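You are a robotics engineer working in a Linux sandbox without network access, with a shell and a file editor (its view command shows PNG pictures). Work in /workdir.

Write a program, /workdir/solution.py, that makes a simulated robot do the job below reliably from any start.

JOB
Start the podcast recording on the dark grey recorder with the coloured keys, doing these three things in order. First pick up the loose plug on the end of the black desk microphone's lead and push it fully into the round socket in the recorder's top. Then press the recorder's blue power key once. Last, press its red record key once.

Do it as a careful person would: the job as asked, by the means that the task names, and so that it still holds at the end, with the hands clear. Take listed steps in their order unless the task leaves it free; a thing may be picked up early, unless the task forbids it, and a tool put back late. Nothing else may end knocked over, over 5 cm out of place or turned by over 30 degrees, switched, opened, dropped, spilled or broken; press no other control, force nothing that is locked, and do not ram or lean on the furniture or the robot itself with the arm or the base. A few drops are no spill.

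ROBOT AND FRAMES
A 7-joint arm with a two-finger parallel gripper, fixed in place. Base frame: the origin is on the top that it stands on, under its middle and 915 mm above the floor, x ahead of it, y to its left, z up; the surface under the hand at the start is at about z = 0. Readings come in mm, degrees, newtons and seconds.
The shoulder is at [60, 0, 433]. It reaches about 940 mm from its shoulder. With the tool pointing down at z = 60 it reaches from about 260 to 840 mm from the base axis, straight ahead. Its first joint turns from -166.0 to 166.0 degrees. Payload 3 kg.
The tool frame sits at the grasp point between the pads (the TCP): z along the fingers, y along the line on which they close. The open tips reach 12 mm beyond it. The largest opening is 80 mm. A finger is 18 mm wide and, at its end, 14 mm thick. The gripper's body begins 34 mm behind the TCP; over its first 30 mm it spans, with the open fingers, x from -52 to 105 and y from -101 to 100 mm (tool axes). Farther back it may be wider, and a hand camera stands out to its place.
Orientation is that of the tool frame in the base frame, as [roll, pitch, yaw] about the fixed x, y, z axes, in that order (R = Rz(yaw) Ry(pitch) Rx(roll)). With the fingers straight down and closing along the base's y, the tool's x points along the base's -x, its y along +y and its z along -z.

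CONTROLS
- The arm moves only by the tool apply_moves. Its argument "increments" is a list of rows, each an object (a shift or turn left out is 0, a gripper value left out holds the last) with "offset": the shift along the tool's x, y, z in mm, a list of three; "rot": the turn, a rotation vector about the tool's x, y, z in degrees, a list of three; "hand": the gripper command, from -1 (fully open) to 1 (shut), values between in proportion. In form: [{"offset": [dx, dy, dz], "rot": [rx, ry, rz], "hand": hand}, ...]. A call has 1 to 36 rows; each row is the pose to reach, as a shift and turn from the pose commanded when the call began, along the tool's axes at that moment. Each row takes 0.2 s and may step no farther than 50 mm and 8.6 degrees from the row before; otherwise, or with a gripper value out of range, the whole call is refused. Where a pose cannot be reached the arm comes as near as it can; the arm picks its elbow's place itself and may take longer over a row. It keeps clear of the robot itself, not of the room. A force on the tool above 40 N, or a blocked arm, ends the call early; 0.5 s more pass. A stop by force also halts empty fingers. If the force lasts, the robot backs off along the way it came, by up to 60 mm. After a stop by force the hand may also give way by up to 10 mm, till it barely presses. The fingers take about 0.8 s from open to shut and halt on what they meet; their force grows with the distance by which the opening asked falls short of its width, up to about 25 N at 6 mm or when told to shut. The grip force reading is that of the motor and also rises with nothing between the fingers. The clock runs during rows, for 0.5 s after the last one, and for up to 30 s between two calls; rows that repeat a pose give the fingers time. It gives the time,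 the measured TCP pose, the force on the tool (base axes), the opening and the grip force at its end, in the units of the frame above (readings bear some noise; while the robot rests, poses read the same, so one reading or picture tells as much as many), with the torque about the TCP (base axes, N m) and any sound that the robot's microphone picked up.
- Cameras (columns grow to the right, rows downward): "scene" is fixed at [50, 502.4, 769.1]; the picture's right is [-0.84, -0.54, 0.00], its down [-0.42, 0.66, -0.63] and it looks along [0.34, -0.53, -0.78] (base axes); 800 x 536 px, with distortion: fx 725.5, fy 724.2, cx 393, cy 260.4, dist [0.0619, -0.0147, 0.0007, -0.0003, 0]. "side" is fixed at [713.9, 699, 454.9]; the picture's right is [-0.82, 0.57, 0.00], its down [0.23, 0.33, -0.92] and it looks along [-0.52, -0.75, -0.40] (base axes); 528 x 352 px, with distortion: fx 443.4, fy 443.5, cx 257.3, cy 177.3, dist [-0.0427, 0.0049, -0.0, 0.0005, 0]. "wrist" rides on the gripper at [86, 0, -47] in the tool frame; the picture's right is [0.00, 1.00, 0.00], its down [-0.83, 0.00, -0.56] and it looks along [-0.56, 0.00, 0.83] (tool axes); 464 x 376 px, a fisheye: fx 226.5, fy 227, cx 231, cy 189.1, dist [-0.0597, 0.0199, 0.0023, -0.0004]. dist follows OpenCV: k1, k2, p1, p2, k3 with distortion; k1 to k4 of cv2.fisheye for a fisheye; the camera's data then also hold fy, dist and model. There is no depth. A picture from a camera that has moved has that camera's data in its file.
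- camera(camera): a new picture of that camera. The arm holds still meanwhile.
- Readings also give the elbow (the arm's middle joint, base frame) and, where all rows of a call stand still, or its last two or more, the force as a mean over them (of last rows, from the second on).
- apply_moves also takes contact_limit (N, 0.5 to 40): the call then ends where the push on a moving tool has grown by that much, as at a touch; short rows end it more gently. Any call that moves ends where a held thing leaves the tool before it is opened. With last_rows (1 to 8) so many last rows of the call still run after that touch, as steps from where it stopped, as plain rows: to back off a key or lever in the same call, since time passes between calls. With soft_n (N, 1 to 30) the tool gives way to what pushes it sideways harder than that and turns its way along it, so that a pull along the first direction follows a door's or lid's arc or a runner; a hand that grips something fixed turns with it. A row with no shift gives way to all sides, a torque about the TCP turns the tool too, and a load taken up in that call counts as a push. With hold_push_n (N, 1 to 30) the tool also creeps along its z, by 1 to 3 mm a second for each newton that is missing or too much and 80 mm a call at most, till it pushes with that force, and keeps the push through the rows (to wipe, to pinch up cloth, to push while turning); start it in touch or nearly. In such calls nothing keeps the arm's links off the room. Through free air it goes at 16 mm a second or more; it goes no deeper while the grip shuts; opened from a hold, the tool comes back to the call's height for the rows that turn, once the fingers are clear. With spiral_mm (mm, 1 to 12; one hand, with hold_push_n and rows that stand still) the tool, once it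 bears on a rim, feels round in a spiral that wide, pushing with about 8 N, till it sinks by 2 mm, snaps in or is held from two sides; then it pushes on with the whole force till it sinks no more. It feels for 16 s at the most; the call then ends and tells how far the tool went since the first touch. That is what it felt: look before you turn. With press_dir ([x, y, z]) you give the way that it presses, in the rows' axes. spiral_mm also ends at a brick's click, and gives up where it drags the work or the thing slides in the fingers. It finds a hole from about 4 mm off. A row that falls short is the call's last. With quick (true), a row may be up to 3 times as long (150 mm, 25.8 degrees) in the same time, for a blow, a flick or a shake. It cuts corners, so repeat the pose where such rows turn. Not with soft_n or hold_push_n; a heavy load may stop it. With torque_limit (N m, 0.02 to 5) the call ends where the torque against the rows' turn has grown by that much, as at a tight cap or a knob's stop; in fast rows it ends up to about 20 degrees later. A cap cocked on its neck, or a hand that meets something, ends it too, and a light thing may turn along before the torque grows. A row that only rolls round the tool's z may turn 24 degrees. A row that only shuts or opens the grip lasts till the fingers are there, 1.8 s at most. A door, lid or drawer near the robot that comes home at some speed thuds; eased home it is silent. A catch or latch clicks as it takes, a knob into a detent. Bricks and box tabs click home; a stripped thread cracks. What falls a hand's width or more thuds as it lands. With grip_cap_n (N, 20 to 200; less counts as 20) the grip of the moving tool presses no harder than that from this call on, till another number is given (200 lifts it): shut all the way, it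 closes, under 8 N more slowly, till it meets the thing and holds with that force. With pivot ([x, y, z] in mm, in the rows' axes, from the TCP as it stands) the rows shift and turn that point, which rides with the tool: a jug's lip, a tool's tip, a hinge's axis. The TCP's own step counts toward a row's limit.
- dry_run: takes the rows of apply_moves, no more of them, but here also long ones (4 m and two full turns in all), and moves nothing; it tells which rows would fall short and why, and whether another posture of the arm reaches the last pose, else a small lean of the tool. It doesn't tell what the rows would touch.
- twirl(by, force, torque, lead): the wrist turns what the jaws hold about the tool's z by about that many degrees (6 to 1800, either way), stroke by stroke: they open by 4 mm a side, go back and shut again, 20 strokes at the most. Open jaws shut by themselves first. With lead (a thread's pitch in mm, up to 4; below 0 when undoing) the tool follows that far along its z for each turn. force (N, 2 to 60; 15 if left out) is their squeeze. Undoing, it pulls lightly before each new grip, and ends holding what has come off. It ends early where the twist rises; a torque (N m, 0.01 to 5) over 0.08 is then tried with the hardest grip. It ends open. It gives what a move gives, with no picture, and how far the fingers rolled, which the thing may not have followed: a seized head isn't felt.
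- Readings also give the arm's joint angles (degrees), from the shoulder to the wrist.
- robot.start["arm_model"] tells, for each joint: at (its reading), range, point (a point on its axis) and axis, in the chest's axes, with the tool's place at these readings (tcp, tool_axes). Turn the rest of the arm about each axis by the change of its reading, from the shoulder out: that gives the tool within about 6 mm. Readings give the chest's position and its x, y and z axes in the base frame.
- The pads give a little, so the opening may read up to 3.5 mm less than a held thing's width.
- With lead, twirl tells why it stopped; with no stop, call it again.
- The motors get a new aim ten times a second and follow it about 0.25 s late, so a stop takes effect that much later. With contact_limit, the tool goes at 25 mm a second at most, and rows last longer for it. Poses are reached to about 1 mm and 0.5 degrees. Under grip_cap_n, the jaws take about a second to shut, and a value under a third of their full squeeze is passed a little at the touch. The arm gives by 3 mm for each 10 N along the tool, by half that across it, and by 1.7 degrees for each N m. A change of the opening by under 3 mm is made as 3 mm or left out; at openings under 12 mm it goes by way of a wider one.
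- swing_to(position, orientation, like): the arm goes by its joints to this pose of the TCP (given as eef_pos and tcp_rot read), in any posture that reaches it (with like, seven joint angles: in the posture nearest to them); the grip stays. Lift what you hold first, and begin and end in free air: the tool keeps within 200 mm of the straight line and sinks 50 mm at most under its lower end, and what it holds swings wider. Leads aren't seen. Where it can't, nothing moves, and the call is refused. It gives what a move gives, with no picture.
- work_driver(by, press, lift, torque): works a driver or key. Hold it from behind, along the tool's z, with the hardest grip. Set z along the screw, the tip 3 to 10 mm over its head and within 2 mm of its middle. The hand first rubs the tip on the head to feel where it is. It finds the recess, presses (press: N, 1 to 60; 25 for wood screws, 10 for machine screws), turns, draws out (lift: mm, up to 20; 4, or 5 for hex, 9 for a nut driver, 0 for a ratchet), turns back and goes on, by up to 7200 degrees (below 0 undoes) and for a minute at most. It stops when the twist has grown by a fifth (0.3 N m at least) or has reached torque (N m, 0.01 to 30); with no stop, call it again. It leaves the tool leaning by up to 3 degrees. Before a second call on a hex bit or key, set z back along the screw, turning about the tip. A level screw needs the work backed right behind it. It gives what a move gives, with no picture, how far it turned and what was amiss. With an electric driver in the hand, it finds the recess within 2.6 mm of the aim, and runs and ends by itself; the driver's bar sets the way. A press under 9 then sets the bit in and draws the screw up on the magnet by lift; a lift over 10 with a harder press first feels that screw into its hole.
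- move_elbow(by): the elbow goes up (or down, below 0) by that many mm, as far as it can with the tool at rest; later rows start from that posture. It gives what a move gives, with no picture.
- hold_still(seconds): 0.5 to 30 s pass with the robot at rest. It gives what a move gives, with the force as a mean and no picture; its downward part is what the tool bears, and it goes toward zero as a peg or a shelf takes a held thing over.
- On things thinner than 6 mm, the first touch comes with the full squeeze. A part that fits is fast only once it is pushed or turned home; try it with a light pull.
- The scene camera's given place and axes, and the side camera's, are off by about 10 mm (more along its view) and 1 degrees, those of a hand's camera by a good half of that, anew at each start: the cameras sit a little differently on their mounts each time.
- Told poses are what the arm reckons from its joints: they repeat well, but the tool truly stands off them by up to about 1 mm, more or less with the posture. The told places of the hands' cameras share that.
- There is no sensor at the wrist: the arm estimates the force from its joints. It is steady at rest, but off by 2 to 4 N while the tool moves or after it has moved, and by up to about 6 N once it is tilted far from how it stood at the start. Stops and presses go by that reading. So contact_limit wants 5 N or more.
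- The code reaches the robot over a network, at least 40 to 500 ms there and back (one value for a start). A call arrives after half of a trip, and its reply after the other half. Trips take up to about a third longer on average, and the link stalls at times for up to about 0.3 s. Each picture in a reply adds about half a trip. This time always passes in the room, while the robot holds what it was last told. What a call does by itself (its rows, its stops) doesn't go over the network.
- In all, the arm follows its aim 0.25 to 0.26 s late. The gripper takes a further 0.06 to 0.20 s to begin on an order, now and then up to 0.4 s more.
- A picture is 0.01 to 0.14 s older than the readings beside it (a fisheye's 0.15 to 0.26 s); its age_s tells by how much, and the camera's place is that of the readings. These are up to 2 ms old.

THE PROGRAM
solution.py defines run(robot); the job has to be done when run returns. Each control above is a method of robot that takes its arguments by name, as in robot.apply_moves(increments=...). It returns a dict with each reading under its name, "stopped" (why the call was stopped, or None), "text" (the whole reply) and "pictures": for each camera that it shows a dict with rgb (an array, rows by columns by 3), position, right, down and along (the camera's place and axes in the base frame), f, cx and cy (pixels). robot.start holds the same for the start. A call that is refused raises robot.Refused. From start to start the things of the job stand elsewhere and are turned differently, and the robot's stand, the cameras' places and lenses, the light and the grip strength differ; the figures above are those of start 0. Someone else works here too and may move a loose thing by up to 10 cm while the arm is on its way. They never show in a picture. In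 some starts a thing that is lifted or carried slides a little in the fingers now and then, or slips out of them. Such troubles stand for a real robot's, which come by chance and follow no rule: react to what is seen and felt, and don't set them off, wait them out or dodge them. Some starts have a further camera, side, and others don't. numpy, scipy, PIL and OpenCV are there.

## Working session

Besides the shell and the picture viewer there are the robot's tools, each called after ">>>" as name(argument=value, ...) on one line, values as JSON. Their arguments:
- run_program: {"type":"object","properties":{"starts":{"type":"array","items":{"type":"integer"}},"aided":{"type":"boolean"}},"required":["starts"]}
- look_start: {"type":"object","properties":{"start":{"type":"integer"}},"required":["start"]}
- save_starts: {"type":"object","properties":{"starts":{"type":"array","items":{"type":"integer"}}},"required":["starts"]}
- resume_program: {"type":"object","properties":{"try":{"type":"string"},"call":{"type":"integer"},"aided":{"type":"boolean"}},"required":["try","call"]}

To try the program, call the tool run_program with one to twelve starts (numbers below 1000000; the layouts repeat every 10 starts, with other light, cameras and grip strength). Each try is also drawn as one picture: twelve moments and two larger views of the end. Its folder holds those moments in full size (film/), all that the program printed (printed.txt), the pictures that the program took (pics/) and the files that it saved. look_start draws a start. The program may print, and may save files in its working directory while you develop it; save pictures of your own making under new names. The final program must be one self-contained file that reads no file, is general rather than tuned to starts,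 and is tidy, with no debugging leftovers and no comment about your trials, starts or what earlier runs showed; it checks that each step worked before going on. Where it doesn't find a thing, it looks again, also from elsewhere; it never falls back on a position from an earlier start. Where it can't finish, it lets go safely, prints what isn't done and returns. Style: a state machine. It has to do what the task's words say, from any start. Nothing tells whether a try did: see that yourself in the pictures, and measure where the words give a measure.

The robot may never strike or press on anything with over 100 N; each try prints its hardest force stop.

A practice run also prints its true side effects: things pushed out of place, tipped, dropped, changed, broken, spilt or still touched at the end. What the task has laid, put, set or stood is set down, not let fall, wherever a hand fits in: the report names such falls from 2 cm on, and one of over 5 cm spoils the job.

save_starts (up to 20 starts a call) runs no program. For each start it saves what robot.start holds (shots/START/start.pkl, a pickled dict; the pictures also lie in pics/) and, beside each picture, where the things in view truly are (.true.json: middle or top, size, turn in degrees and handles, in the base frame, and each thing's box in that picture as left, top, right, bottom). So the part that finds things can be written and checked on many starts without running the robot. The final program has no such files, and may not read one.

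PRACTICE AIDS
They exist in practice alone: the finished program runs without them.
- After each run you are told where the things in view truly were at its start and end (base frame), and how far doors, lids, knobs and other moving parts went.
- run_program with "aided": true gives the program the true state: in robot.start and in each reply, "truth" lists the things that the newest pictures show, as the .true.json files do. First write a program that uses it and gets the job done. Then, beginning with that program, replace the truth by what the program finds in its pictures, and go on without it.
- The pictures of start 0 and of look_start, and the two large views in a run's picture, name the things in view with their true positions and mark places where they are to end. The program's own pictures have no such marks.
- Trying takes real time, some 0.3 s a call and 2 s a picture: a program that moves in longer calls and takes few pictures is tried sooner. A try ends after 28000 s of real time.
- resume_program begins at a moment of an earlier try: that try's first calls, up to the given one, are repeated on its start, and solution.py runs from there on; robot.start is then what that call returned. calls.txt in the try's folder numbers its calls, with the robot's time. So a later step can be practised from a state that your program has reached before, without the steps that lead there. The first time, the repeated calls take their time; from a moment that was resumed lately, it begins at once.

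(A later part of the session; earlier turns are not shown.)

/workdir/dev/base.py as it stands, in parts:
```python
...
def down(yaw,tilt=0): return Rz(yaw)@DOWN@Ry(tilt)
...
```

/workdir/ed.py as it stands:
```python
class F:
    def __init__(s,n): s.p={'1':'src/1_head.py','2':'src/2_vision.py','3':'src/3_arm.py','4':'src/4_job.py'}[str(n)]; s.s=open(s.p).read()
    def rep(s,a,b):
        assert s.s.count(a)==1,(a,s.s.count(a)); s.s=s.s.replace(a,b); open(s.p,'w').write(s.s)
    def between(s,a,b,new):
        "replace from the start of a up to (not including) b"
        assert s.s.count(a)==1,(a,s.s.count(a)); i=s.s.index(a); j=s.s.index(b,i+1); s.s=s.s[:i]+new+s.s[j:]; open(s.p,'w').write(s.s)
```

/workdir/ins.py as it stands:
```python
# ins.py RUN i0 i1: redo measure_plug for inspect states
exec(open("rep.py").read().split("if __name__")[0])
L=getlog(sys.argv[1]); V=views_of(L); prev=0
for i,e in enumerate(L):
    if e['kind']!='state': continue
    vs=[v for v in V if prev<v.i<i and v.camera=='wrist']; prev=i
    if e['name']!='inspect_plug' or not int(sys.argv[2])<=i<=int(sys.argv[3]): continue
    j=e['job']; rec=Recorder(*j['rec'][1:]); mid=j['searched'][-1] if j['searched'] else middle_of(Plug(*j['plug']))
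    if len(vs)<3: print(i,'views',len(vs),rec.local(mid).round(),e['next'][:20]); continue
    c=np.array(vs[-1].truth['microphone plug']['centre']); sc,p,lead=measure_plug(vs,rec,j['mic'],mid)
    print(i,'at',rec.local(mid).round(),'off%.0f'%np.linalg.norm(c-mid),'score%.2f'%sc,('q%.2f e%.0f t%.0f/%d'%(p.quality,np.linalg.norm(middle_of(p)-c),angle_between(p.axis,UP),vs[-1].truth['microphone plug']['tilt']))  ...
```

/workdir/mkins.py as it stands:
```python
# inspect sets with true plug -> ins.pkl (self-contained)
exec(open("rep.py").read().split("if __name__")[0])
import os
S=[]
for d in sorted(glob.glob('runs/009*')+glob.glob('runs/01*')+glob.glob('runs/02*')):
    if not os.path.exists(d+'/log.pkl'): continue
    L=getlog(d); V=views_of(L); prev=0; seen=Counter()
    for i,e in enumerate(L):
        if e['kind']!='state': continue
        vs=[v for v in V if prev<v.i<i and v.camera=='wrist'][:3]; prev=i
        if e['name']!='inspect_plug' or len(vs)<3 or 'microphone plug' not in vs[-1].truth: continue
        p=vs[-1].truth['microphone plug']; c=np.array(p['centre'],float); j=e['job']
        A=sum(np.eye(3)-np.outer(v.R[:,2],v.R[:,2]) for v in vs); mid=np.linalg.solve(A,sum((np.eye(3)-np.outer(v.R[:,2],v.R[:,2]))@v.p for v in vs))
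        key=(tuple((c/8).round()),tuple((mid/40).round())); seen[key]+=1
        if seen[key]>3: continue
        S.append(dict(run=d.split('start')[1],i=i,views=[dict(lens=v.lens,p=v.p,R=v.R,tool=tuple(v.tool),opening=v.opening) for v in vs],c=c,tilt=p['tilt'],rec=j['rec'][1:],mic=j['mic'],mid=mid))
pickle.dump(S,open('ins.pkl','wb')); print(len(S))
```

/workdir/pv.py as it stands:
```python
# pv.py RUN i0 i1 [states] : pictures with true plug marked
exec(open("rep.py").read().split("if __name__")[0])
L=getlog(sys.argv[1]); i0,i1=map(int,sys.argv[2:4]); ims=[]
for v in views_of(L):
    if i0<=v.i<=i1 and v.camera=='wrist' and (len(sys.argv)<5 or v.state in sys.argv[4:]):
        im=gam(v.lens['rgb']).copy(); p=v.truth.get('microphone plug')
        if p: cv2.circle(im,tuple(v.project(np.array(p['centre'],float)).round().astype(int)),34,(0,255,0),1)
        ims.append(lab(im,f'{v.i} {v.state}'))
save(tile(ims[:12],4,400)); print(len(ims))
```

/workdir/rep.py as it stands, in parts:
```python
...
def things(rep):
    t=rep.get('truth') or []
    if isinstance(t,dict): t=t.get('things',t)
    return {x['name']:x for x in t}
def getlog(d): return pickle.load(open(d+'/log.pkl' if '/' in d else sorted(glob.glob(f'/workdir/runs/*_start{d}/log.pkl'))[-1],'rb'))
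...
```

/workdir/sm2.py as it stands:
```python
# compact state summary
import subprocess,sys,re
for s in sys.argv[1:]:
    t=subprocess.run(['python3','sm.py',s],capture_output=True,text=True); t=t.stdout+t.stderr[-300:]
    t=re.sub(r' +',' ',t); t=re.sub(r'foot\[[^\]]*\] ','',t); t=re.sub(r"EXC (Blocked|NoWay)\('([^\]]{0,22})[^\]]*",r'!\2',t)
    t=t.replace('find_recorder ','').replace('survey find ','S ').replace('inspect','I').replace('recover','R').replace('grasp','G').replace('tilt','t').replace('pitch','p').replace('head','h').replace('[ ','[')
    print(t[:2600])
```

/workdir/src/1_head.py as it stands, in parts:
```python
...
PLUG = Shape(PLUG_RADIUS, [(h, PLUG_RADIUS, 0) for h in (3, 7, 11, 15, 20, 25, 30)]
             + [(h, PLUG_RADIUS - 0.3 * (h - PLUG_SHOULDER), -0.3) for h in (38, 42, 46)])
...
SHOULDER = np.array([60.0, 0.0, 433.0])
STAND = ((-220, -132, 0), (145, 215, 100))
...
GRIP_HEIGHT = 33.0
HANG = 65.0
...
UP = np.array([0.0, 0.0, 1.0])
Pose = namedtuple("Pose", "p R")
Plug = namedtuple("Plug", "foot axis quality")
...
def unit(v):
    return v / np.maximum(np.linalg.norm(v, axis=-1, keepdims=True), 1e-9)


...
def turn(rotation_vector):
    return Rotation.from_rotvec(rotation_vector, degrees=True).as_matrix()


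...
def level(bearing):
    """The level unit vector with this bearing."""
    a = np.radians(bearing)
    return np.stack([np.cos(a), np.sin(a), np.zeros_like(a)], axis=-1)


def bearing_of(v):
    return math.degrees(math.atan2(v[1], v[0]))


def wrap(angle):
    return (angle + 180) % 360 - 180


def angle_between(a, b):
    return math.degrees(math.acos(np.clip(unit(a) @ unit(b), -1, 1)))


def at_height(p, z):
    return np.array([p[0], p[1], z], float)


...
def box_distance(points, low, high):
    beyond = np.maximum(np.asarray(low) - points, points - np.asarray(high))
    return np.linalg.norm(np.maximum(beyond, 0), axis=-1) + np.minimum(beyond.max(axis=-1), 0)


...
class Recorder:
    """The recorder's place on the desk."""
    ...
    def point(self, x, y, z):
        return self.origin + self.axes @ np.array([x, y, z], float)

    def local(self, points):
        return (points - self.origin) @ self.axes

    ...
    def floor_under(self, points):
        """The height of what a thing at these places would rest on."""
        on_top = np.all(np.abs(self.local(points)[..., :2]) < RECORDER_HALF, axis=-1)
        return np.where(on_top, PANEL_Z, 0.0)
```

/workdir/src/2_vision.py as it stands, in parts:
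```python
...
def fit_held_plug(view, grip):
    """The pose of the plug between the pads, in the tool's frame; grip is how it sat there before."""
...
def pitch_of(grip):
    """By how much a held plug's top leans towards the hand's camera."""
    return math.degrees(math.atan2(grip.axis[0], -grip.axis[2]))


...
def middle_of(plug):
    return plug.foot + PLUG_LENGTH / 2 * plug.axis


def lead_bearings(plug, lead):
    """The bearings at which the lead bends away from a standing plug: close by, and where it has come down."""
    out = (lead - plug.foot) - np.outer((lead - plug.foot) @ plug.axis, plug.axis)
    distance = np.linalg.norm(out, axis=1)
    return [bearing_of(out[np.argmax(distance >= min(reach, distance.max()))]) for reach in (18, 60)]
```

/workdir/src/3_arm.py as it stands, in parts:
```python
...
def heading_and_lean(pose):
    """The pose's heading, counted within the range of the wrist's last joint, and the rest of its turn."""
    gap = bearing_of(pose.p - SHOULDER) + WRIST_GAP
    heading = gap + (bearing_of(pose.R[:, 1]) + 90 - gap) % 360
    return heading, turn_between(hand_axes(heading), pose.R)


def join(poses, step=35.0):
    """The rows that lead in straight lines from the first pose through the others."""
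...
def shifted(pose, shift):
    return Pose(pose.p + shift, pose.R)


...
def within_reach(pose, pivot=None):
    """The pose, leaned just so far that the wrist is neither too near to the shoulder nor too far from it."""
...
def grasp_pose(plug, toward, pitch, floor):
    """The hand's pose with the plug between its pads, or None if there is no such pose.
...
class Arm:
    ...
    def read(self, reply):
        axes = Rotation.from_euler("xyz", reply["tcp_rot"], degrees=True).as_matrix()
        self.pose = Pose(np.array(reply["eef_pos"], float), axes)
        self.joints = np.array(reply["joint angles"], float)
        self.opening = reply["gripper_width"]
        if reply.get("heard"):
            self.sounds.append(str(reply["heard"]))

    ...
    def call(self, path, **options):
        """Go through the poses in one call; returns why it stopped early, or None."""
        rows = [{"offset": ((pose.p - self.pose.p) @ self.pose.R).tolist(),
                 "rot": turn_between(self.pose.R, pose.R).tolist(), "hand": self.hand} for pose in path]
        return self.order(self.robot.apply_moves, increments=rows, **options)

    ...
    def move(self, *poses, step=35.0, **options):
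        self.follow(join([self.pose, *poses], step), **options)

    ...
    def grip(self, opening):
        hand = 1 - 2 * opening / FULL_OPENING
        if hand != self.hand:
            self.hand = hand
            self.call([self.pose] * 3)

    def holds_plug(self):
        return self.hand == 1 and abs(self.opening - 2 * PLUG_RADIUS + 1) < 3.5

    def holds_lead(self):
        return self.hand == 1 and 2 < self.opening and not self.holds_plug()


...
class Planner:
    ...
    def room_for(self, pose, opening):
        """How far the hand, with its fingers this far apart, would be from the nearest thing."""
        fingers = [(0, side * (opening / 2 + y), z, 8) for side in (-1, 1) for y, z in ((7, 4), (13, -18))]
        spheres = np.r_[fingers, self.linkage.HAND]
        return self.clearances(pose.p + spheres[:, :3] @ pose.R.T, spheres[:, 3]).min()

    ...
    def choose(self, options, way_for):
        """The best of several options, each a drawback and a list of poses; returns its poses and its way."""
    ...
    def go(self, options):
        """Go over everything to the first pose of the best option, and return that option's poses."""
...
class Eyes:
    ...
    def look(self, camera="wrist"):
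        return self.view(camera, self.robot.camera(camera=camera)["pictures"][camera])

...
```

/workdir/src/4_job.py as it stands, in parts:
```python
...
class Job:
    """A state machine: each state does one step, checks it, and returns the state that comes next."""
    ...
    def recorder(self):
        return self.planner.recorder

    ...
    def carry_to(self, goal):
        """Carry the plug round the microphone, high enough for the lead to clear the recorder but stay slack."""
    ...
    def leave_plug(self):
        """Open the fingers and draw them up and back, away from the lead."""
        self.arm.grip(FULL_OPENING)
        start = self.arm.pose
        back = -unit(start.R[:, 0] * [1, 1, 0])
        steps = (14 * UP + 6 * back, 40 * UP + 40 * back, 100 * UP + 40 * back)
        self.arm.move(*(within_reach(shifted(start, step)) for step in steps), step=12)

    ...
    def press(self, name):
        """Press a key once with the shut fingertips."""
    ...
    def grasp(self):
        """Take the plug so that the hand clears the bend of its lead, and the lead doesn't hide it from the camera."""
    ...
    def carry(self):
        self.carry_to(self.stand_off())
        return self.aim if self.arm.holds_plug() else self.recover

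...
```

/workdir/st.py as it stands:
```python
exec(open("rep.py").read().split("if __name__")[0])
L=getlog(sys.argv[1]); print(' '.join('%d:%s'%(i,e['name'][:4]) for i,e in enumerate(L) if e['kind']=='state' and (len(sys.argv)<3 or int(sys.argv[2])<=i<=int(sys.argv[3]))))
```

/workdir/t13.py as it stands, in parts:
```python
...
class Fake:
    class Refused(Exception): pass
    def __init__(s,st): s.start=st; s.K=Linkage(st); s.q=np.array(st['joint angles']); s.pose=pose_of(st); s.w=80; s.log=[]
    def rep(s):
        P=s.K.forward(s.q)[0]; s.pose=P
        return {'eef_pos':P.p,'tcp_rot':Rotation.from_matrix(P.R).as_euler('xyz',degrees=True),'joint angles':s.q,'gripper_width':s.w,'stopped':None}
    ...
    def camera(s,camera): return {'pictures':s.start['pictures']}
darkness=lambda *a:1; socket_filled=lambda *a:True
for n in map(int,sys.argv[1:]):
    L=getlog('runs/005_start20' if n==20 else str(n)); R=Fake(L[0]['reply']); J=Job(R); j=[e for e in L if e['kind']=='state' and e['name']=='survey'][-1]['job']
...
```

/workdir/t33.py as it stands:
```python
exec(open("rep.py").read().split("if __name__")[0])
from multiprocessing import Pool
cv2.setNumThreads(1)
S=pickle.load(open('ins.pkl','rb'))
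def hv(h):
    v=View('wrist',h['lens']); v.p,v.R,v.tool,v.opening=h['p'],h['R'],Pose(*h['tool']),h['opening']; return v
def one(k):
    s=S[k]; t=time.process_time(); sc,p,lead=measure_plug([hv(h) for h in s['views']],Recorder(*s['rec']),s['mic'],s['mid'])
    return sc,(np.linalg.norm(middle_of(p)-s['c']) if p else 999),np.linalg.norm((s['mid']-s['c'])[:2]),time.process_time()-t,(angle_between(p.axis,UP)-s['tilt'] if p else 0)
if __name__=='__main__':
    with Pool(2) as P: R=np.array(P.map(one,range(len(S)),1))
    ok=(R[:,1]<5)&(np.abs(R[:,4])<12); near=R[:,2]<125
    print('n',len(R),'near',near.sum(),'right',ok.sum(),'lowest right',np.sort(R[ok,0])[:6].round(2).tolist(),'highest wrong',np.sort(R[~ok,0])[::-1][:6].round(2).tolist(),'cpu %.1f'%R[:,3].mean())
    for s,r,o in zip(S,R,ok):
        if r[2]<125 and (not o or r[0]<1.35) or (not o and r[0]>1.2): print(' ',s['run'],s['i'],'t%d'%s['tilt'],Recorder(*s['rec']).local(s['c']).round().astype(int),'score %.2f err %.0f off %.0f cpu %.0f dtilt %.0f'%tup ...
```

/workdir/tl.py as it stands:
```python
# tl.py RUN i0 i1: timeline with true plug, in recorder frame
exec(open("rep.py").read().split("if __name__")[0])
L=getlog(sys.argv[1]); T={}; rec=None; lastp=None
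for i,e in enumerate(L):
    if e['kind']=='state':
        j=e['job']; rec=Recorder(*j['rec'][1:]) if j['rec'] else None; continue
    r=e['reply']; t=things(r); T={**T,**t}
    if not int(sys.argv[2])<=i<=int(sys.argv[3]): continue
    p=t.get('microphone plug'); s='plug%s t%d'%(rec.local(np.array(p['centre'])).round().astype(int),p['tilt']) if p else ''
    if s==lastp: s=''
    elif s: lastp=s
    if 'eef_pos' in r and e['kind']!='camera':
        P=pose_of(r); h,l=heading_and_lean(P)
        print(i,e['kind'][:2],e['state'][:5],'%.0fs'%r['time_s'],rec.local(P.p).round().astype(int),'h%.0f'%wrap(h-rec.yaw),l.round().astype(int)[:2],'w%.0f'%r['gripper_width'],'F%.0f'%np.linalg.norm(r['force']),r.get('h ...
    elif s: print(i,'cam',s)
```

```bash
cd /workdir; cat > /tmp/e.py <<'EOF'
from ed import F
j=F(4)
j.rep('''            options.append((abs(aside) / 5 + farther / 10, [pose]))
''','''            same = np.linalg.norm(pose.p - self.arm.pose.p) < 40 and angle_between(pose.R[:, 1], self.arm.pose.R[:, 1]) < 15
            options.append((abs(aside) / 5 + farther / 10 + 20 * same, [pose]))
''')
j.rep("if score < 1.3 or","if score < 1.33 or")
j.between('    def put_back(self):','    def press(self, name):','''    def ways_in(self, plug, ways, floor):
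        """The options for taking hold, from ways of holding that are each a drawback, a side and a pitch."""
        approach = plug.axis if plug.axis[2] > 0.7 else UP
        poses = [(drawback, grasp_pose(plug, toward, pitch, floor)) for drawback, toward, pitch in ways]
        return [(drawback, [within_reach(shifted(pose, 90 * approach)), shifted(pose, 15 * approach), pose])
                for drawback, pose in poses if pose is not None and self.planner.room_for(pose, 28) > 0]

    def close_in(self, over, around, widths):
        """Come down with the widest of these openings that there is room for, and shut the fingers."""
        self.arm.grip(next((width for width in widths if self.planner.room_for(over, width) > 3), 28))
        self.arm.move(over, step=15, tolerance=1.2)
        self.arm.grip(26)
        self.arm.move(around, step=5)
        self.arm.grip(0)
        self.picked_at = self.arm.pose

    def rise(self, height):
        """Lift what is held, a little towards the microphone so that the lead stays slack."""
        out = (self.arm.pose.p - self.microphone) * [1, 1, 0]
        slack = np.clip(np.linalg.norm(out) - self.CARRY_RADIUS, 0, height / 2) * unit(out)
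        self.arm.move(within_reach(shifted(self.arm.pose, height * UP - slack)), step=12)

    def put_down(self, down):
        """Bring the hand to the pose in which what it holds rests, or else lower it where it is, and let go."""
        height = down.p[2] - self.recorder.floor_under(down.p)
        with contextlib.suppress(Blocked):
            if np.linalg.norm((down.p - self.arm.pose.p)[:2]) > 60:
                self.rise(max(140 - self.arm.pose.p[2], 1))
                self.carry_to(within_reach(shifted(down, 90 * UP)))
            self.arm.move(shifted(down, 15 * UP), step=10)
        drop = self.arm.pose.p[2] - self.recorder.floor_under(self.arm.pose.p) - height + 2
        self.arm.call([shifted(self.arm.pose, -share * drop * UP) for share in np.linspace(0, 1, 21)[1:]],
                      contact_limit=7)
        self.leave_plug()

    def put_back(self):
        """Set the plug down where it was picked up, allowing for how far it has slid out of the fingers."""
        hang = HANG if self.arm.holds_lead() else -(self.picked_at.R @ self.grip.foot)[2]
        self.put_down(Pose(at_height(self.picked_at.p, max(self.picked_at.p[2], self.plug.foot[2] + hang)),
                           self.picked_at.R))

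''')
j.between('    def grasp(self):','    def carry(self):','''    def grasp(self):
        """Take the plug so that the fingers miss the bend of its lead, and the lead doesn't hide it from the camera."""
        plug = self.plug
        near, far = lead_bearings(plug, self.lead)
        standing = plug.axis[2] > 0.7
        ways = [(pitch / 5, -UP, pitch) for pitch in (15, 30, 45, 55, 62, 68, 75, 82, 90)]
        for aside, pitch in itertools.product(range(-50, 51, 10) if standing else (), (15, 25, 5, 35, -5, -15)):
            low, high = sorted([-aside, wrap(far - near) - aside])
            in_the_way = max(abs(aside) - 25, 0) / 3 + max(20 - max(low, -high), 0) / 5
            ways.append((in_the_way + abs(pitch - 15) / 4, level(near + aside), pitch))
        self.candidates = [plug]
        try:
            _, over, around = self.planner.go(self.ways_in(plug, ways, self.recorder.floor_under(plug.foot)))
        except NoWay:
            return self.fetch
        if darkness(self.eyes.look(), PLUG, plug.foot, plug.axis, 2) < 0.25:
            return self.inspect_plug
        self.close_in(over, around, (60, 45) if standing else (40,))
        if not self.arm.holds_plug():
            self.leave_plug()
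            return self.inspect_plug
        self.misses = 0
        self.grip = Plug((plug.foot - self.picked_at.p) @ self.picked_at.R, plug.axis @ self.picked_at.R, 0)
        bend = (self.lead[-6] - plug.foot) @ self.picked_at.R @ turn([0, -pitch_of(self.grip), 0])
        self.lead_in_hand = -bearing_of(bend)
        return self.lift

    def fetch(self):
        """The hand can't take the plug where it is: pinch its lead, and lay it down in the open."""
        options = []
        for index, sense in itertools.product(range(5, len(self.lead) - 1, 3), (1, -1)):
            along = sense * unit(self.lead[index + 1] - self.lead[index - 1])
            piece = Plug(self.lead[index] - GRIP_HEIGHT * along, along, 0)
            ways = [(index / 2 + abs(pitch - 90) / 5, -UP, pitch) for pitch in (90, 75, 60, 105, 120)]
            options += self.ways_in(piece, ways, self.recorder.floor_under(self.lead[index]) - 1)
        _, over, around = self.planner.go(options)
        self.close_in(over, around, (30,))
        if not self.arm.holds_lead():
            self.leave_plug()
            return self.inspect_plug
        was = at_height(middle_of(self.plug), self.recorder.floor_under(around.p))
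        options = []
        for x, y, aside in itertools.product((-30, 30, 90), (-180, -230), (0, 30, -30, 60, -60, 90, -90)):
            place = self.recorder.point(x, y, 0)
            room = min(box_distance(place, *STAND) - 50, np.linalg.norm((place - SHOULDER)[:2]) - 260,
                       np.linalg.norm(place - was) + 30, 130)
            swing = turn([0, 0, bearing_of(place - self.microphone) - bearing_of(was - self.microphone) + aside])
            options.append((abs(aside) / 6 - room / 4, [Pose(place + swing @ (around.p - was), swing @ around.R)]))
        (down,), _ = self.planner.choose(options, self.planner.high_way)
        self.put_down(down)
        self.candidates = [Plug(at_height(down.p, 0), UP, 0)]
        return self.inspect_plug

    def lift(self):
        self.rise(50)
        self.grip = fit_held_plug(self.eyes.look(), self.grip)
        return self.carry if self.arm.holds_plug() else self.recover

''')
EOF
python3 /tmp/e.py
cat > t36.py <<'EOF'
# offline grasp/fetch at logged inspect results
exec(open("t13.py").read().split("for n in map")[0])
for a in sys.argv[1:]:
    run,i=a.split(':'); L=getlog(run); i=int(i); j=L[i]['job']; R=Fake(L[0]['reply']); J=Job(R)
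    r=[e['reply'] for e in L[:i+1] if 'reply' in e and 'eef_pos' in e['reply']][-1]; R.q=np.array(r['joint angles']); J.arm.read(R.rep())
    J.planner.recorder=rec=Recorder(*j['rec'][1:]); J.planner.microphone=j['mic']; J.plug=Plug(*j['plug']); J.lead=j['lead']; J.arm.holds_lead=lambda:True
    och=J.planner.choose; out=[]
    def ch(options,way_for):
        t=time.process_time()
        try: poses,way=och(options,way_for)
        except NoWay: out.append('none of %d (%.0fs)'%(len(options),time.process_time()-t)); raise
        P=poses[-1]; out.append('%s h%.0f lean%.0f risk%.0f (%.0fs)'%(rec.local(P.p).round().astype(int),wrap(heading_and_lean(P)[0]-rec.yaw),angle_between(P.R[:,2],-UP),way_for(poses)[0],time.process_time()-t)); return poses,way
    J.planner.choose=ch
    try:
        n=J.grasp(); out.append('->'+n.__name__)
        if n.__name__=='fetch': n()
    except Blocked as e: out.append(repr(e))
    print(a,rec.local(middle_of(J.plug)).round(),' | '.join(out))
EOF
python3 st.py 56 100 140; python3 t36.py 74:67 72:84 72:32 74:107 72:177 56:128
```

```text
106:insp 113:insp 128:insp 129:gras 131:reco
74:67 [ 123. -227.   25.] [ 123 -227   33] h-169 lean5 risk0 (1s) | ->lift
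72:84 [  95. -217.   28.] [  96 -215   35] h120 lean20 risk10 (4s) | ->lift
72:32 [ 101. -202.   24.] [ 101 -202   32] h-170 lean4 risk0 (1s) | ->lift
74:107 [ 178. -204.   18.] none of 0 (0s) | ->fetch | [ 138 -245   19] h-18 lean40 risk0 (0s) | [ -24 -248   19] h-45 lean40 risk0 (0s) | [ -24 -248  109] h-45 lean40 risk0 (0s)
72:177 [ 140. -210.   10.] none of 0 (0s) | ->fetch | [ 139 -168   63] h120 lean10 risk1 (0s) | [  -8 -144   63] h87 lean10 risk0 (0s) | [  -8 -144  153] h87 lean10 risk0 (0s)
56:128 [-103.  111.    9.] none of 0 (0s) | ->fetch | [-119   53   58] h-31 lean18 risk0 (0s) | [  10 -226   15] h24 lean18 risk0 (0s) | [  10 -226  105] h24 lean18 risk0 (0s)
```

```bash
cd /workdir; ./build.sh dev exp; cp -r src src_v4
```

```text
(no output)
```

>>> run_program(starts=[82,84,76,77,78,79], aided=true)

```text
start 82: the program ran to its end; ended at 303 s after 189 calls; force stops 0; side effects: none; picture: runs/014_start82/film.png
truly, at the start (base frame, mm): microphone plug middle [252.0, 213.0, 25.0], turned 45.0 degrees; podcast recorder middle [467.0, 142.0, 30.0], turned -135.0 degrees; recorder power key middle [387.0, 87.0, 44.0], slid to -0.0 (shut 0.0, open 2.0); record key middle [414.0, 173.0, 44.0], slid to -0.0 (shut 0.0, open 2.0); foam windscreen middle [279.0, -3.0, 212.0], turned -135.0 degrees; bench disinfectant jar lid middle [467.0, -254.0, 256.0], turned -135.0 degrees; lid middle [566.0, -170.0, 210.0], turned -135.0 degrees; desk microphone middle [279.0, -3.0, 108.0], turned -135.0 degrees; green spray bottle trigger middle [107.0, -215.0, 190.0], turned to -0.0 degrees (shut 0.0, open 20.0); styling gel jar pump middle [363.0, -356.0, 162.0], slid to -0.0 (shut 0.0, open 14.0); bench disinfectant jar middle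 [467.0, -254.0, 118.0], turned -135.0 degrees; neck brush middle [194.0, -230.0, 65.0], turned -135.0 degrees; glass middle [329.0, -201.0, 46.0], turned -135.0 degrees; desk microphone cord middle [350.0, 87.0, 45.0]; water bottle middle [566.0, -170.0, 107.0], turned -135.0 degrees; play key middle [357.0, 117.0, 44.0], slid to -0.0 (shut 0.0, open 2.0)
truly, at the end (base frame, mm): microphone plug middle [569.0, 166.0, 70.0], turned -72.0 degrees; podcast recorder middle [467.0, 142.0, 30.0], turned -135.0 degrees; recorder power key middle [387.0, 87.0, 44.0], slid to -0.0 (shut 0.0, open 2.0); record key middle [414.0, 173.0, 44.0], slid to -0.0 (shut 0.0, open 2.0); radio fader middle [455.0, 217.0, 51.0], slid to 0.0 (shut 0.0, open 70.0); erase key middle [443.0, 144.0, 44.0], slid to -0.0 (shut 0.0, open 2.0); stop key middle [385.0, 145.0, 44.0], slid to -0.0 (shut 0.0, open 2.0); play key middle [357.0, 117.0, 44.0], slid to -0.0 (shut 0.0, open 2.0); desk fader middle [486.0, 249.0, 51.0], slid to 0.0 (shut 0.0, open 70.0); foam windscreen middle [274.0, 11.0, 212.0], turned -106.0 degrees; desk microphone cord middle [504.0, 27.0, 46.0]; desk microphone middle [274.0, 11.0, 108.0], turned -106.0 degrees; lid middle [566.0, -170.0, 210.0], turned -135.0 degrees; podcast recorder cord middle [643.0, -31.0, 20.0]; water bottle middle [566.0, -170.0, 107.0], turned -135.0 degrees; podcast recorder plug middle [734.0, -98.0, 130.0], turned -135.0 degrees
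truly, parts that move: recorder power key slides from 0 (shut) to 2 (open) mm: -0 at the start, -0 to -0 on the way, -0 at the end; record key slides from 0 (shut) to 2 (open) mm: -0 at the start, -0 to -0 on the way, -0 at the end; green spray bottle trigger turns from 0 (shut) to 20 (open) degrees: -0 at the start, -0 to -0 on the way, -0 at the end; styling gel jar pump slides from 0 (shut) to 14 (open) mm: -0 at the start, -0 to -0 on the way, -0 at the end; play key slides from 0 (shut) to 2 (open) mm: -0 at the start, -0 to -0 on the way, -0 at the end; radio fader slides from 0 (shut) to 70 (open) mm: 0 at the start, 0 to 0 on the way, 0 at the end; desk fader slides from 0 (shut) to 70 (open) mm: 0 at the start, 0 to 0 on the way, 0 at the end; stop key slides from 0 (shut) to 2 (open) mm: -0 at the start, -0 to -0 on the way, -0 at the end
Interrupted in carry: let go at z142
Interrupted in carry: let go at z119
Interrupted in carry: let go at z104
The microphone is plugged in, and the power key and the record key have each been pressed once.

start 84: the program ran to its end; ended at 272 s after 160 calls; force stops 0; side effects: none; picture: runs/014_start84/film.png
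truly, at the start (base frame, mm): microphone plug middle [288.0, 227.0, 25.0], turned 51.0 degrees; podcast recorder middle [502.0, 106.0, 30.0], turned -135.0 degrees; recorder power key middle [422.0, 52.0, 44.0], slid to -0.0 (shut 0.0, open 2.0); record key middle [449.0, 138.0, 44.0], slid to -0.0 (shut 0.0, open 2.0); radio fader middle [490.0, 182.0, 51.0], slid to 0.0 (shut 0.0, open 70.0); foam windscreen middle [315.0, -39.0, 212.0], turned -135.0 degrees; desk fader middle [522.0, 214.0, 51.0], slid to 0.0 (shut 0.0, open 70.0); stop key middle [421.0, 110.0, 44.0], slid to -0.0 (shut 0.0, open 2.0); desk microphone cord middle [371.0, 76.0, 44.0]; play key middle [392.0, 81.0, 44.0], slid to -0.0 (shut 0.0, open 2.0)
truly, at the end (base frame, mm): microphone plug middle [605.0, 131.0, 70.0], turned -55.0 degrees; podcast recorder middle [502.0, 106.0, 30.0], turned -135.0 degrees; recorder power key middle [422.0, 52.0, 44.0], slid to -0.0 (shut 0.0, open 2.0); record key middle [449.0, 138.0, 44.0], slid to -0.0 (shut 0.0, open 2.0); radio fader middle [490.0, 182.0, 51.0], slid to 0.0 (shut 0.0, open 70.0); erase key middle [479.0, 108.0, 44.0], slid to -0.0 (shut 0.0, open 2.0); stop key middle [421.0, 110.0, 44.0], slid to -0.0 (shut 0.0, open 2.0); play key middle [392.0, 81.0, 44.0], slid to -0.0 (shut 0.0, open 2.0); desk fader middle [522.0, 214.0, 51.0], slid to 0.0 (shut 0.0, open 70.0); desk microphone cord middle [481.0, 31.0, 55.0]; foam windscreen middle [315.0, -39.0, 212.0], turned -135.0 degrees; desk microphone middle [315.0, -39.0, 108.0], turned -135.0 degrees; lid middle [601.0, -205.0, 210.0], turned -135.0 degrees; podcast recorder cord middle [679.0, -66.0, 20.0]; water bottle middle [601.0, -205.0, 107.0], turned -135.0 degrees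; tool cabinet top drawer middle [308.0, 109.0, -150.0], slid to 0.0 (shut 0.0, open 430.0)
truly, parts that move: recorder power key slides from 0 (shut) to 2 (open) mm: -0 at the start, -0 to -0 on the way, -0 at the end; record key slides from 0 (shut) to 2 (open) mm: -0 at the start, -0 to -0 on the way, -0 at the end; radio fader slides from 0 (shut) to 70 (open) mm: 0 at the start, 0 to 0 on the way, 0 at the end; desk fader slides from 0 (shut) to 70 (open) mm: 0 at the start, 0 to 0 on the way, 0 at the end; stop key slides from 0 (shut) to 2 (open) mm: -0 at the start, -0 to -0 on the way, -0 at the end; play key slides from 0 (shut) to 2 (open) mm: -0 at the start, -0 to -0 on the way, -0 at the end; erase key slides from 0 (shut) to 2 (open) mm: -0 at the start, -0 to -0 on the way, -0 at the end; tool cabinet top drawer slides from 0 (shut) to 430 (open) mm: 0 at the start, 0 to 0 on the way, 0 at the end
Interrupted in carry: let go at z117
Interrupted in carry: let go at z120
Interrupted in carry: let go at z101
The microphone is plugged in, and the power key and the record key have each been pressed once.

start 76: the program ran to its end; ended at 417 s after 185 calls; force stops 0; side effects: none; picture: runs/014_start76/film.png
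truly, at the start (base frame, mm): microphone plug middle [336.0, 211.0, 25.0], turned 69.0 degrees; podcast recorder middle [431.0, 35.0, 30.0], turned -135.0 degrees; recorder power key middle [351.0, -19.0, 44.0], slid to -0.0 (shut 0.0, open 2.0); record key middle [378.0, 67.0, 44.0], slid to -0.0 (shut 0.0, open 2.0); foam windscreen middle [244.0, -110.0, 212.0], turned -135.0 degrees; lid middle [530.0, -276.0, 210.0], turned -135.0 degrees; desk microphone cord middle [341.0, 17.0, 52.0]; desk microphone middle [244.0, -110.0, 108.0], turned -135.0 degrees; erase key middle [408.0, 38.0, 44.0], slid to -0.0 (shut 0.0, open 2.0); play key middle [322.0, 11.0, 44.0], slid to -0.0 (shut 0.0, open 2.0); stop key middle [350.0, 39.0, 44.0], slid to -0.0 (shut 0.0, open 2.0); bench disinfectant jar lid middle [431.0, -361.0, 256.0], turned -135.0 degrees; radio fader middle [419.0, 111.0, 51.0], slid to 0.0 (shut 0.0, open 70.0); desk fader middle [451.0, 143.0, 51.0], slid to 0.0 (shut 0.0, open 70.0); water bottle middle [530.0, -276.0, 107.0], turned -135.0 degrees; podcast recorder plug middle [699.0, -204.0, 130.0], turned -135.0 degrees
truly, at the end (base frame, mm): microphone plug middle [534.0, 61.0, 70.0], turned -1.0 degrees; podcast recorder middle [431.0, 36.0, 30.0], turned -135.0 degrees; recorder power key middle [352.0, -19.0, 44.0], slid to -0.0 (shut 0.0, open 2.0); record key middle [378.0, 67.0, 44.0], slid to -0.0 (shut 0.0, open 2.0); desk microphone cord middle [399.0, -34.0, 72.0]; radio fader middle [419.0, 111.0, 51.0], slid to 0.0 (shut 0.0, open 70.0); erase key middle [408.0, 38.0, 44.0], slid to -0.0 (shut 0.0, open 2.0); stop key middle [350.0, 39.0, 44.0], slid to -0.0 (shut 0.0, open 2.0); play key middle [322.0, 11.0, 44.0],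 slid to -0.0 (shut 0.0, open 2.0); desk fader middle [451.0, 143.0, 51.0], slid to 0.0 (shut 0.0, open 70.0); foam windscreen middle [244.0, -110.0, 212.0], turned -135.0 degrees; desk microphone middle [244.0, -110.0, 108.0], turned -135.0 degrees; lid middle [530.0, -276.0, 210.0], turned -135.0 degrees; podcast recorder cord middle [608.0, -137.0, 20.0]; water bottle middle [530.0, -276.0, 107.0], turned -135.0 degrees; tool cabinet top drawer middle [237.0, 38.0, -150.0], slid to 0.0 (shut 0.0, open 430.0)
truly, parts that move: recorder power key slides from 0 (shut) to 2 (open) mm: -0 at the start, -0 to -0 on the way, -0 at the end; record key slides from 0 (shut) to 2 (open) mm: -0 at the start, -0 to -0 on the way, -0 at the end; erase key slides from 0 (shut) to 2 (open) mm: -0 at the start, -0 to -0 on the way, -0 at the end; play key slides from 0 (shut) to 2 (open) mm: -0 at the start, -0 to -0 on the way, -0 at the end; stop key slides from 0 (shut) to 2 (open) mm: -0 at the start, -0 to -0 on the way, -0 at the end; radio fader slides from 0 (shut) to 70 (open) mm: 0 at the start, 0 to 0 on the way, 0 at the end; desk fader slides from 0 (shut) to 70 (open) mm: 0 at the start, 0 to 0 on the way, 0 at the end; tool cabinet top drawer slides from 0 (shut) to 430 (open) mm: 0 at the start, 0 to 0 on the way, 0 at the end
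Interrupted in carry: let go at z131
Interrupted in carry: let go at z112
Interrupted in lift: let go at z58
The microphone is plugged in, and the power key and the record key have each been pressed once.

start 77: the program ran to its end; ended at 778 s after 397 calls; force stops 0; side effects: none; picture: runs/014_start77/film.png
truly, at the start (base frame, mm): microphone plug middle [240.0, 165.0, 25.0], turned -167.0 degrees; podcast recorder middle [431.0, 35.0, 30.0], turned -135.0 degrees; recorder power key middle [351.0, -19.0, 44.0], slid to -0.0 (shut 0.0, open 2.0); record key middle [378.0, 67.0, 44.0], slid to -0.0 (shut 0.0, open 2.0); desk fader middle [451.0, 143.0, 51.0], slid to 0.0 (shut 0.0, open 70.0); radio fader middle [419.0, 111.0, 51.0], slid to 0.0 (shut 0.0, open 70.0)
truly, at the end (base frame, mm): microphone plug middle [534.0, 61.0, 70.0], turned -144.0 degrees; podcast recorder middle [431.0, 35.0, 30.0], turned -135.0 degrees; recorder power key middle [351.0, -19.0, 44.0], slid to -0.0 (shut 0.0, open 2.0); record key middle [378.0, 67.0, 44.0], slid to -0.0 (shut 0.0, open 2.0); radio fader middle [419.0, 111.0, 51.0], slid to 0.0 (shut 0.0, open 70.0); erase key middle [408.0, 38.0, 44.0], slid to -0.0 (shut 0.0, open 2.0); stop key middle [350.0, 39.0, 44.0], slid to -0.0 (shut 0.0, open 2.0); play key middle [322.0, 11.0, 44.0], slid to -0.0 (shut 0.0, open 2.0); desk fader middle [451.0, 143.0, 51.0], slid to 0.0 (shut 0.0, open 70.0); desk microphone cord middle [430.0, -50.0, 52.0]; foam windscreen middle [244.0, -110.0, 212.0], turned -135.0 degrees; desk microphone middle [244.0, -110.0, 108.0], turned -135.0 degrees; lid middle [530.0, -276.0, 210.0], turned -135.0 degrees; podcast recorder cord middle [608.0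, -137.0, 20.0]; water bottle middle [530.0, -276.0, 107.0], turned -135.0 degrees; tool cabinet top drawer middle [237.0, 38.0, -150.0], slid to 0.0 (shut 0.0, open 430.0)
truly, parts that move: recorder power key slides from 0 (shut) to 2 (open) mm: -0 at the start, -0 to -0 on the way, -0 at the end; record key slides from 0 (shut) to 2 (open) mm: -0 at the start, -0 to -0 on the way, -0 at the end; desk fader slides from 0 (shut) to 70 (open) mm: 0 at the start, 0 to 0 on the way, 0 at the end; radio fader slides from 0 (shut) to 70 (open) mm: 0 at the start, 0 to 0 on the way, 0 at the end; stop key slides from 0 (shut) to 2 (open) mm: -0 at the start, -0 to -0 on the way, -0 at the end; erase key slides from 0 (shut) to 2 (open) mm: -0 at the start, -0 to -0 on the way, -0 at the end; play key slides from 0 (shut) to 2 (open) mm: -0 at the start, -0 to -0 on the way, -0 at the end; tool cabinet top drawer slides from 0 (shut) to 430 (open) mm: 0 at the start, 0 to 0 on the way, 0 at the end
Interrupted in lift: let go at z74
Interrupted in carry: let go at z102
Interrupted in carry: let go at z94
Interrupted in fetch: there is no free way
Interrupted in fetch: there is no free way
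Interrupted in fetch: there is no free way
Interrupted in fetch: there is no free way
Interrupted in fetch: there is no free way
Interrupted in fetch: there is no free way
Interrupted in lift: a pose is out of reach
The microphone is plugged in, and the power key and the record key have each been pressed once.

start 78: the program ran to its end; ended at 338 s after 192 calls; force stops 0; side effects: none; picture: runs/014_start78/film.png
truly, at the start (base frame, mm): microphone plug middle [64.0, 460.0, 25.0], turned -1.0 degrees; podcast recorder middle [230.0, 330.0, 30.0], turned -90.0 degrees; recorder power key middle [212.0, 235.0, 44.0], slid to -0.0 (shut 0.0, open 2.0); record key middle [170.0, 315.0, 44.0], slid to -0.0 (shut 0.0, open 2.0); lid middle [520.0, 180.0, 210.0], turned -90.0 degrees; erase key middle [212.0, 315.0, 44.0], slid to -0.0 (shut 0.0, open 2.0); foam windscreen middle [200.0, 95.0, 212.0], turned -90.0 degrees; desk microphone cord middle [182.0, 278.0, 46.0]; radio fader middle [168.0, 375.0, 51.0], slid to 0.0 (shut 0.0, open 70.0); stop key middle [170.0, 275.0, 44.0], slid to -0.0 (shut 0.0, open 2.0); podcast recorder plug middle [588.0, 350.0, 130.0], turned -90.0 degrees; podcast recorder cord middle [477.0, 333.0, 20.0]; desk fader middle [168.0, 420.0, 51.0], slid to 0.0 (shut 0.0, open 70.0); play key middle [170.0, 235.0, 44.0], slid to -0.0 (shut 0.0, open 2.0); water bottle middle [520.0, 180.0, 107.0], turned -90.0 degrees; mirror light switch middle [586.0, 480.0, 285.0], turned to 8.0 degrees (shut -8.0, open 8.0)
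truly, at the end (base frame, mm): microphone plug middle [286.0, 420.0, 70.0], turned -12.0 degrees; podcast recorder middle [230.0, 330.0, 30.0], turned -90.0 degrees; recorder power key middle [212.0, 235.0, 44.0], slid to -0.0 (shut 0.0, open 2.0); record key middle [170.0, 315.0, 44.0], slid to -0.0 (shut 0.0, open 2.0); radio fader middle [168.0, 375.0, 51.0], slid to 0.0 (shut 0.0, open 70.0); erase key middle [212.0, 315.0, 44.0], slid to -0.0 (shut 0.0, open 2.0); stop key middle [170.0, 275.0, 44.0], slid to -0.0 (shut 0.0, open 2.0); play key middle [170.0, 235.0, 44.0], slid to -0.0 (shut 0.0, open 2.0); desk fader middle [168.0, 420.0, 51.0], slid to 0.0 (shut 0.0, open 70.0); foam windscreen middle [195.0, 103.0, 212.0], turned -77.0 degrees; desk microphone cord middle [340.0, 271.0, 51.0]; desk microphone middle [195.0, 103.0, 108.0], turned -77.0 degrees; lid middle [520.0, 180.0, 210.0], turned -90.0 degrees; podcast recorder cord middle [477.0, 333.0, 20.0]; water bottle middle [520.0, 180.0, 107.0], turned -90.0 degrees; tool cabinet top drawer middle [91.0, 195.0, -150.0], slid to 0.0 (shut 0.0, open 430.0)
truly, parts that move: recorder power key slides from 0 (shut) to 2 (open) mm: -0 at the start, -0 to -0 on the way, -0 at the end; record key slides from 0 (shut) to 2 (open) mm: -0 at the start, -0 to -0 on the way, -0 at the end; erase key slides from 0 (shut) to 2 (open) mm: -0 at the start, -0 to -0 on the way, -0 at the end; radio fader slides from 0 (shut) to 70 (open) mm: 0 at the start, 0 to 0 on the way, 0 at the end; stop key slides from 0 (shut) to 2 (open) mm: -0 at the start, -0 to -0 on the way, -0 at the end; desk fader slides from 0 (shut) to 70 (open) mm: 0 at the start, 0 to 0 on the way, 0 at the end; play key slides from 0 (shut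) to 2 (open) mm: -0 at the start, -0 to -0 on the way, -0 at the end; mirror light switch turns from -8 (shut) to 8 (open) degrees: 8 at the start, 8 to 8 on the way, 8 at the end
Interrupted in carry: let go at z156
Interrupted in lift: let go at z66
Interrupted in lift: let go at z75
The microphone is plugged in, and the power key and the record key have each been pressed once.

start 79: the program ran to its end; ended at 239 s after 143 calls; force stops 0; side effects: none; picture: runs/014_start79/film.png
truly, at the start (base frame, mm): microphone plug middle [476.0, 99.0, 68.0], turned -166.0 degrees; podcast recorder middle [431.0, 35.0, 30.0], turned -135.0 degrees; recorder power key middle [351.0, -19.0, 44.0], slid to -0.0 (shut 0.0, open 2.0); record key middle [378.0, 67.0, 44.0], slid to -0.0 (shut 0.0, open 2.0); foam windscreen middle [244.0, -110.0, 212.0], turned -135.0 degrees; desk microphone cord middle [406.0, -64.0, 55.0]; lid middle [530.0, -276.0, 210.0], turned -135.0 degrees; desk microphone middle [244.0, -110.0, 108.0], turned -135.0 degrees; erase key middle [408.0, 37.0, 44.0], slid to -0.0 (shut 0.0, open 2.0); play key middle [322.0, 11.0, 44.0], slid to -0.0 (shut 0.0, open 2.0); stop key middle [350.0, 39.0, 44.0], slid to -0.0 (shut 0.0, open 2.0); radio fader middle [419.0, 111.0, 51.0], slid to 0.0 (shut 0.0, open 70.0); bench disinfectant jar lid middle [431.0, -361.0, 256.0], turned -135.0 degrees; desk fader middle [451.0, 143.0, 51.0], slid to 0.0 (shut 0.0, open 70.0); water bottle middle [530.0, -276.0, 107.0], turned -135.0 degrees; podcast recorder cord middle [608.0, -137.0, 20.0]
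truly, at the end (base frame, mm): microphone plug middle [534.0, 60.0, 70.0], turned -129.0 degrees; podcast recorder middle [431.0, 35.0, 30.0], turned -135.0 degrees; recorder power key middle [351.0, -19.0, 44.0], slid to -0.0 (shut 0.0, open 2.0); record key middle [378.0, 67.0, 44.0], slid to -0.0 (shut 0.0, open 2.0); radio fader middle [419.0, 111.0, 51.0], slid to 0.0 (shut 0.0, open 70.0); erase key middle [408.0, 38.0, 44.0], slid to -0.0 (shut 0.0, open 2.0); stop key middle [350.0, 39.0, 44.0], slid to -0.0 (shut 0.0, open 2.0); play key middle [322.0, 11.0, 44.0], slid to -0.0 (shut 0.0, open 2.0); desk fader middle [451.0, 143.0, 51.0], slid to 0.0 (shut 0.0, open 70.0); foam windscreen middle [244.0, -110.0, 212.0], turned -135.0 degrees; desk microphone cord middle [439.0, -92.0, 45.0]; desk microphone middle [244.0, -110.0, 108.0], turned -135.0 degrees; lid middle [530.0, -276.0, 210.0], turned -135.0 degrees; podcast recorder cord middle [608.0, -137.0, 20.0]; water bottle middle [530.0, -276.0, 107.0], turned -135.0 degrees; podcast recorder plug middle [699.0, -204.0, 130.0], turned -135.0 degrees
truly, parts that move: recorder power key slides from 0 (shut) to 2 (open) mm: -0 at the start, -0 to -0 on the way, -0 at the end; record key slides from 0 (shut) to 2 (open) mm: -0 at the start, -0 to -0 on the way, -0 at the end; erase key slides from 0 (shut) to 2 (open) mm: -0 at the start, -0 to -0 on the way, -0 at the end; play key slides from 0 (shut) to 2 (open) mm: -0 at the start, -0 to -0 on the way, -0 at the end; stop key slides from 0 (shut) to 2 (open) mm: -0 at the start, -0 to -0 on the way, -0 at the end; radio fader slides from 0 (shut) to 70 (open) mm: 0 at the start, 0 to 0 on the way, 0 at the end; desk fader slides from 0 (shut)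 to 70 (open) mm: 0 at the start, 0 to 0 on the way, 0 at the end; mirror light switch turns from -8 (shut) to 8 (open) degrees: 8 at the start, 8 to 8 on the way, 8 at the end
Interrupted in carry: let go at z156
Interrupted in lift: let go at z118
Interrupted in carry: let go at z144
The microphone is plugged in, and the power key and the record key have each been pressed once.
```

```bash
cd /workdir; cat > micm.py <<'EOF'
# when did mic / recorder move
exec(open("rep.py").read().split("if __name__")[0])
for s in sys.argv[1:]:
    L=getlog(s); last={}; out=[]
    for i,e in enumerate(L):
        if 'reply' not in e: continue
        for n in('desk microphone','podcast recorder'):
            t=things(e['reply']).get(n)
            if not t: continue
            cur=np.r_[t['centre'][:2],t.get('turn',t.get('yaw',0))]
            if n in last and (np.abs(cur-last[n][0])>[2.5,2.5,2]).any(): out.append('%s %d..%d %s %s'%(n[:4],last[n][1],i,e.get('state'),(cur-last[n][0]).round())); last[n]=(cur,i)
            else: last[n]=(last.get(n,(cur,))[0],i)
    if out: print(s,'; '.join(out))
EOF
python3 - <<'EOF'
exec(open("/workdir/rep.py").read().split("if __name__")[0])
print(things(getlog('82')[0]['reply'])['desk microphone'])
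EOF
python3 micm.py 82 84 76 77 78 79 70 71 72 73 74 75 52 54 55 57 58 59 60 61 63 66 40 42 44 45 46 47 48 49; python3 sm2.py 82 77 | cut -c1-1900
```

```text
{'name': 'desk microphone', 'centre': [279.0, -3.0, 108.0], 'size': [110.0, 110.0, 215.0], 'yaw': -135.0, 'tilt': 0, 'foot_top_z': [0.0, 215.0]}
82 desk 146..147 fetch [-5. 14. 29.]
78 desk 93..95 set_down [-1.  2.  3.]; desk 142..144 set_down [-4.  6. 10.]
75 desk 366..368 set_down [-6. 10. 11.]
58 desk 41..43 recover [-3.  6.  9.]
82 survey find{10s} I[q0.94 at[102 -202 25] t0/1 err[0.3 0.7 0.6]] G[p-5 h-172] lift[p-4 q0.96 err[-0.8 0.3 -1.2] t1/1] carry[!let go at z142') thud] R[at[134 -223 25] t0] I[q0.88 at[134 -223 25] t0/1 err[-0.5 1.5 0.3]] G[p-5 h172] lift[p-6 q0.92 err[-2.1 -0.4 -0.1] t3/2] carry[!let go at z119') thud] R[at[154 -230 25] t0] I[q0.84 at[154 -230 25] t0/1 err[-0.3 0.5 0.8]] G[p-15 h168] lift[p7 q0.50 err[4.8 -1.6 -2.7] t5/22] carry[!let go at z104')] R[at[180 -239 25] t1] I[q0.77 at[180 -239 25] t1/5 err[0.8 0.9 0.9]] G fetch I[q0.94 at[-37 -180 25] t0/2 err[0.2 1.9 0.2]] G[p15 h157] lift[p15 q1.00 err[-2.9 -0.4 -0.9] t0/1] carry aim[p15 q1.00 err[-2.1 -0.2 -1.4] t14/15] aim[p13 q1.00 err[-2.6 0.8 -0.4] t14/12] insert[z45 t1 snap] release check power[click] record[click] finish

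77 survey find{11s} I[q0.99 at[43 -227 25] t0/1 err[0.1 -0.1 -0.1]] G[p25 h-33] lift[p25 q0.00 err[23.9 -3.8 -31.9] t12/1 !let go at z74')] R[at[48 -213 26] t12] set_down survey find{9s} I[q1.00 at[36 -230 26] t7/8 err[0.7 0.8 -0.3]] G[p25 h-40] lift[p23 q0.80 err[-1.4 -0.3 0.2] t7/6] carry[!let go at z102')] R[at[67 -244 22] t54] I[q0.99 at[67 -244 22] t54/54 err[0.4 0.5 0.3]] G[p90 h-23] lift[p91 q0.74 err[-0.3 -0.5 -0. ] t54/55] carry[!let go at z94')] R[at[89 -258 23] t52] I I[q0.94 at[89 -258 23] t52/51 err[0.5 0.6 -0.3]] G fetch[!there is no free way')] R[at[89 -258 23] t52] survey find{9s} I[q1.00 at[89 -258 23] t52/52 err[0.4 0.7 -1.1]] G fetch[!there is no free way')] R[at[89 -258 23] t52] survey find{9s} I[q0.98 at[90 -258 23] t52/51 err[0.4 0.6 -0.8]] G fetch[!there is no free way')] R[at[90 -258 23] t52] survey find{8s} I[q0.97 at[89 -258 23] t52/51 err[0.5 0.4 -0.3]] G fetch[!there is no free way')] R[at[89 -258 23] t52] survey find{9s} I[q0.99 at[90 -258 23] t52/52 err[0.6 0.7 -0.4]] G fetch[!there is no free way')] R[at[90 -258 23] t52] survey find{9s} I[q0.99 at[90 -258 23] t52/51 err[0.5 0.6 -0.1]] G fetch[!there is no free way')] R[at[90 -258 23] t52] survey find{9s} I[q0.99 at[90 -258 23] t52/51 err[0.8 0.6 -0.2]] G[p90 h-12] lift[p90 q0.00 err[0.2 0.8 -0.1] t52/51 !a pose is out of reach] R[at[94 -251 71] t52] set_down survey find{10s} I[q0.99 at[88 -257 24] t48/47 err[0.6 0.3 -0.3]] G[p90 h-10] lift[p91 q0.68 err[-0.7 0.1 0.1] t48/48] carry aim[p86 q0.19 err[-4.4 -1.6 -0.3] t91/86] insert[z45 t2 snap] release check power[click] record[click] finish
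```

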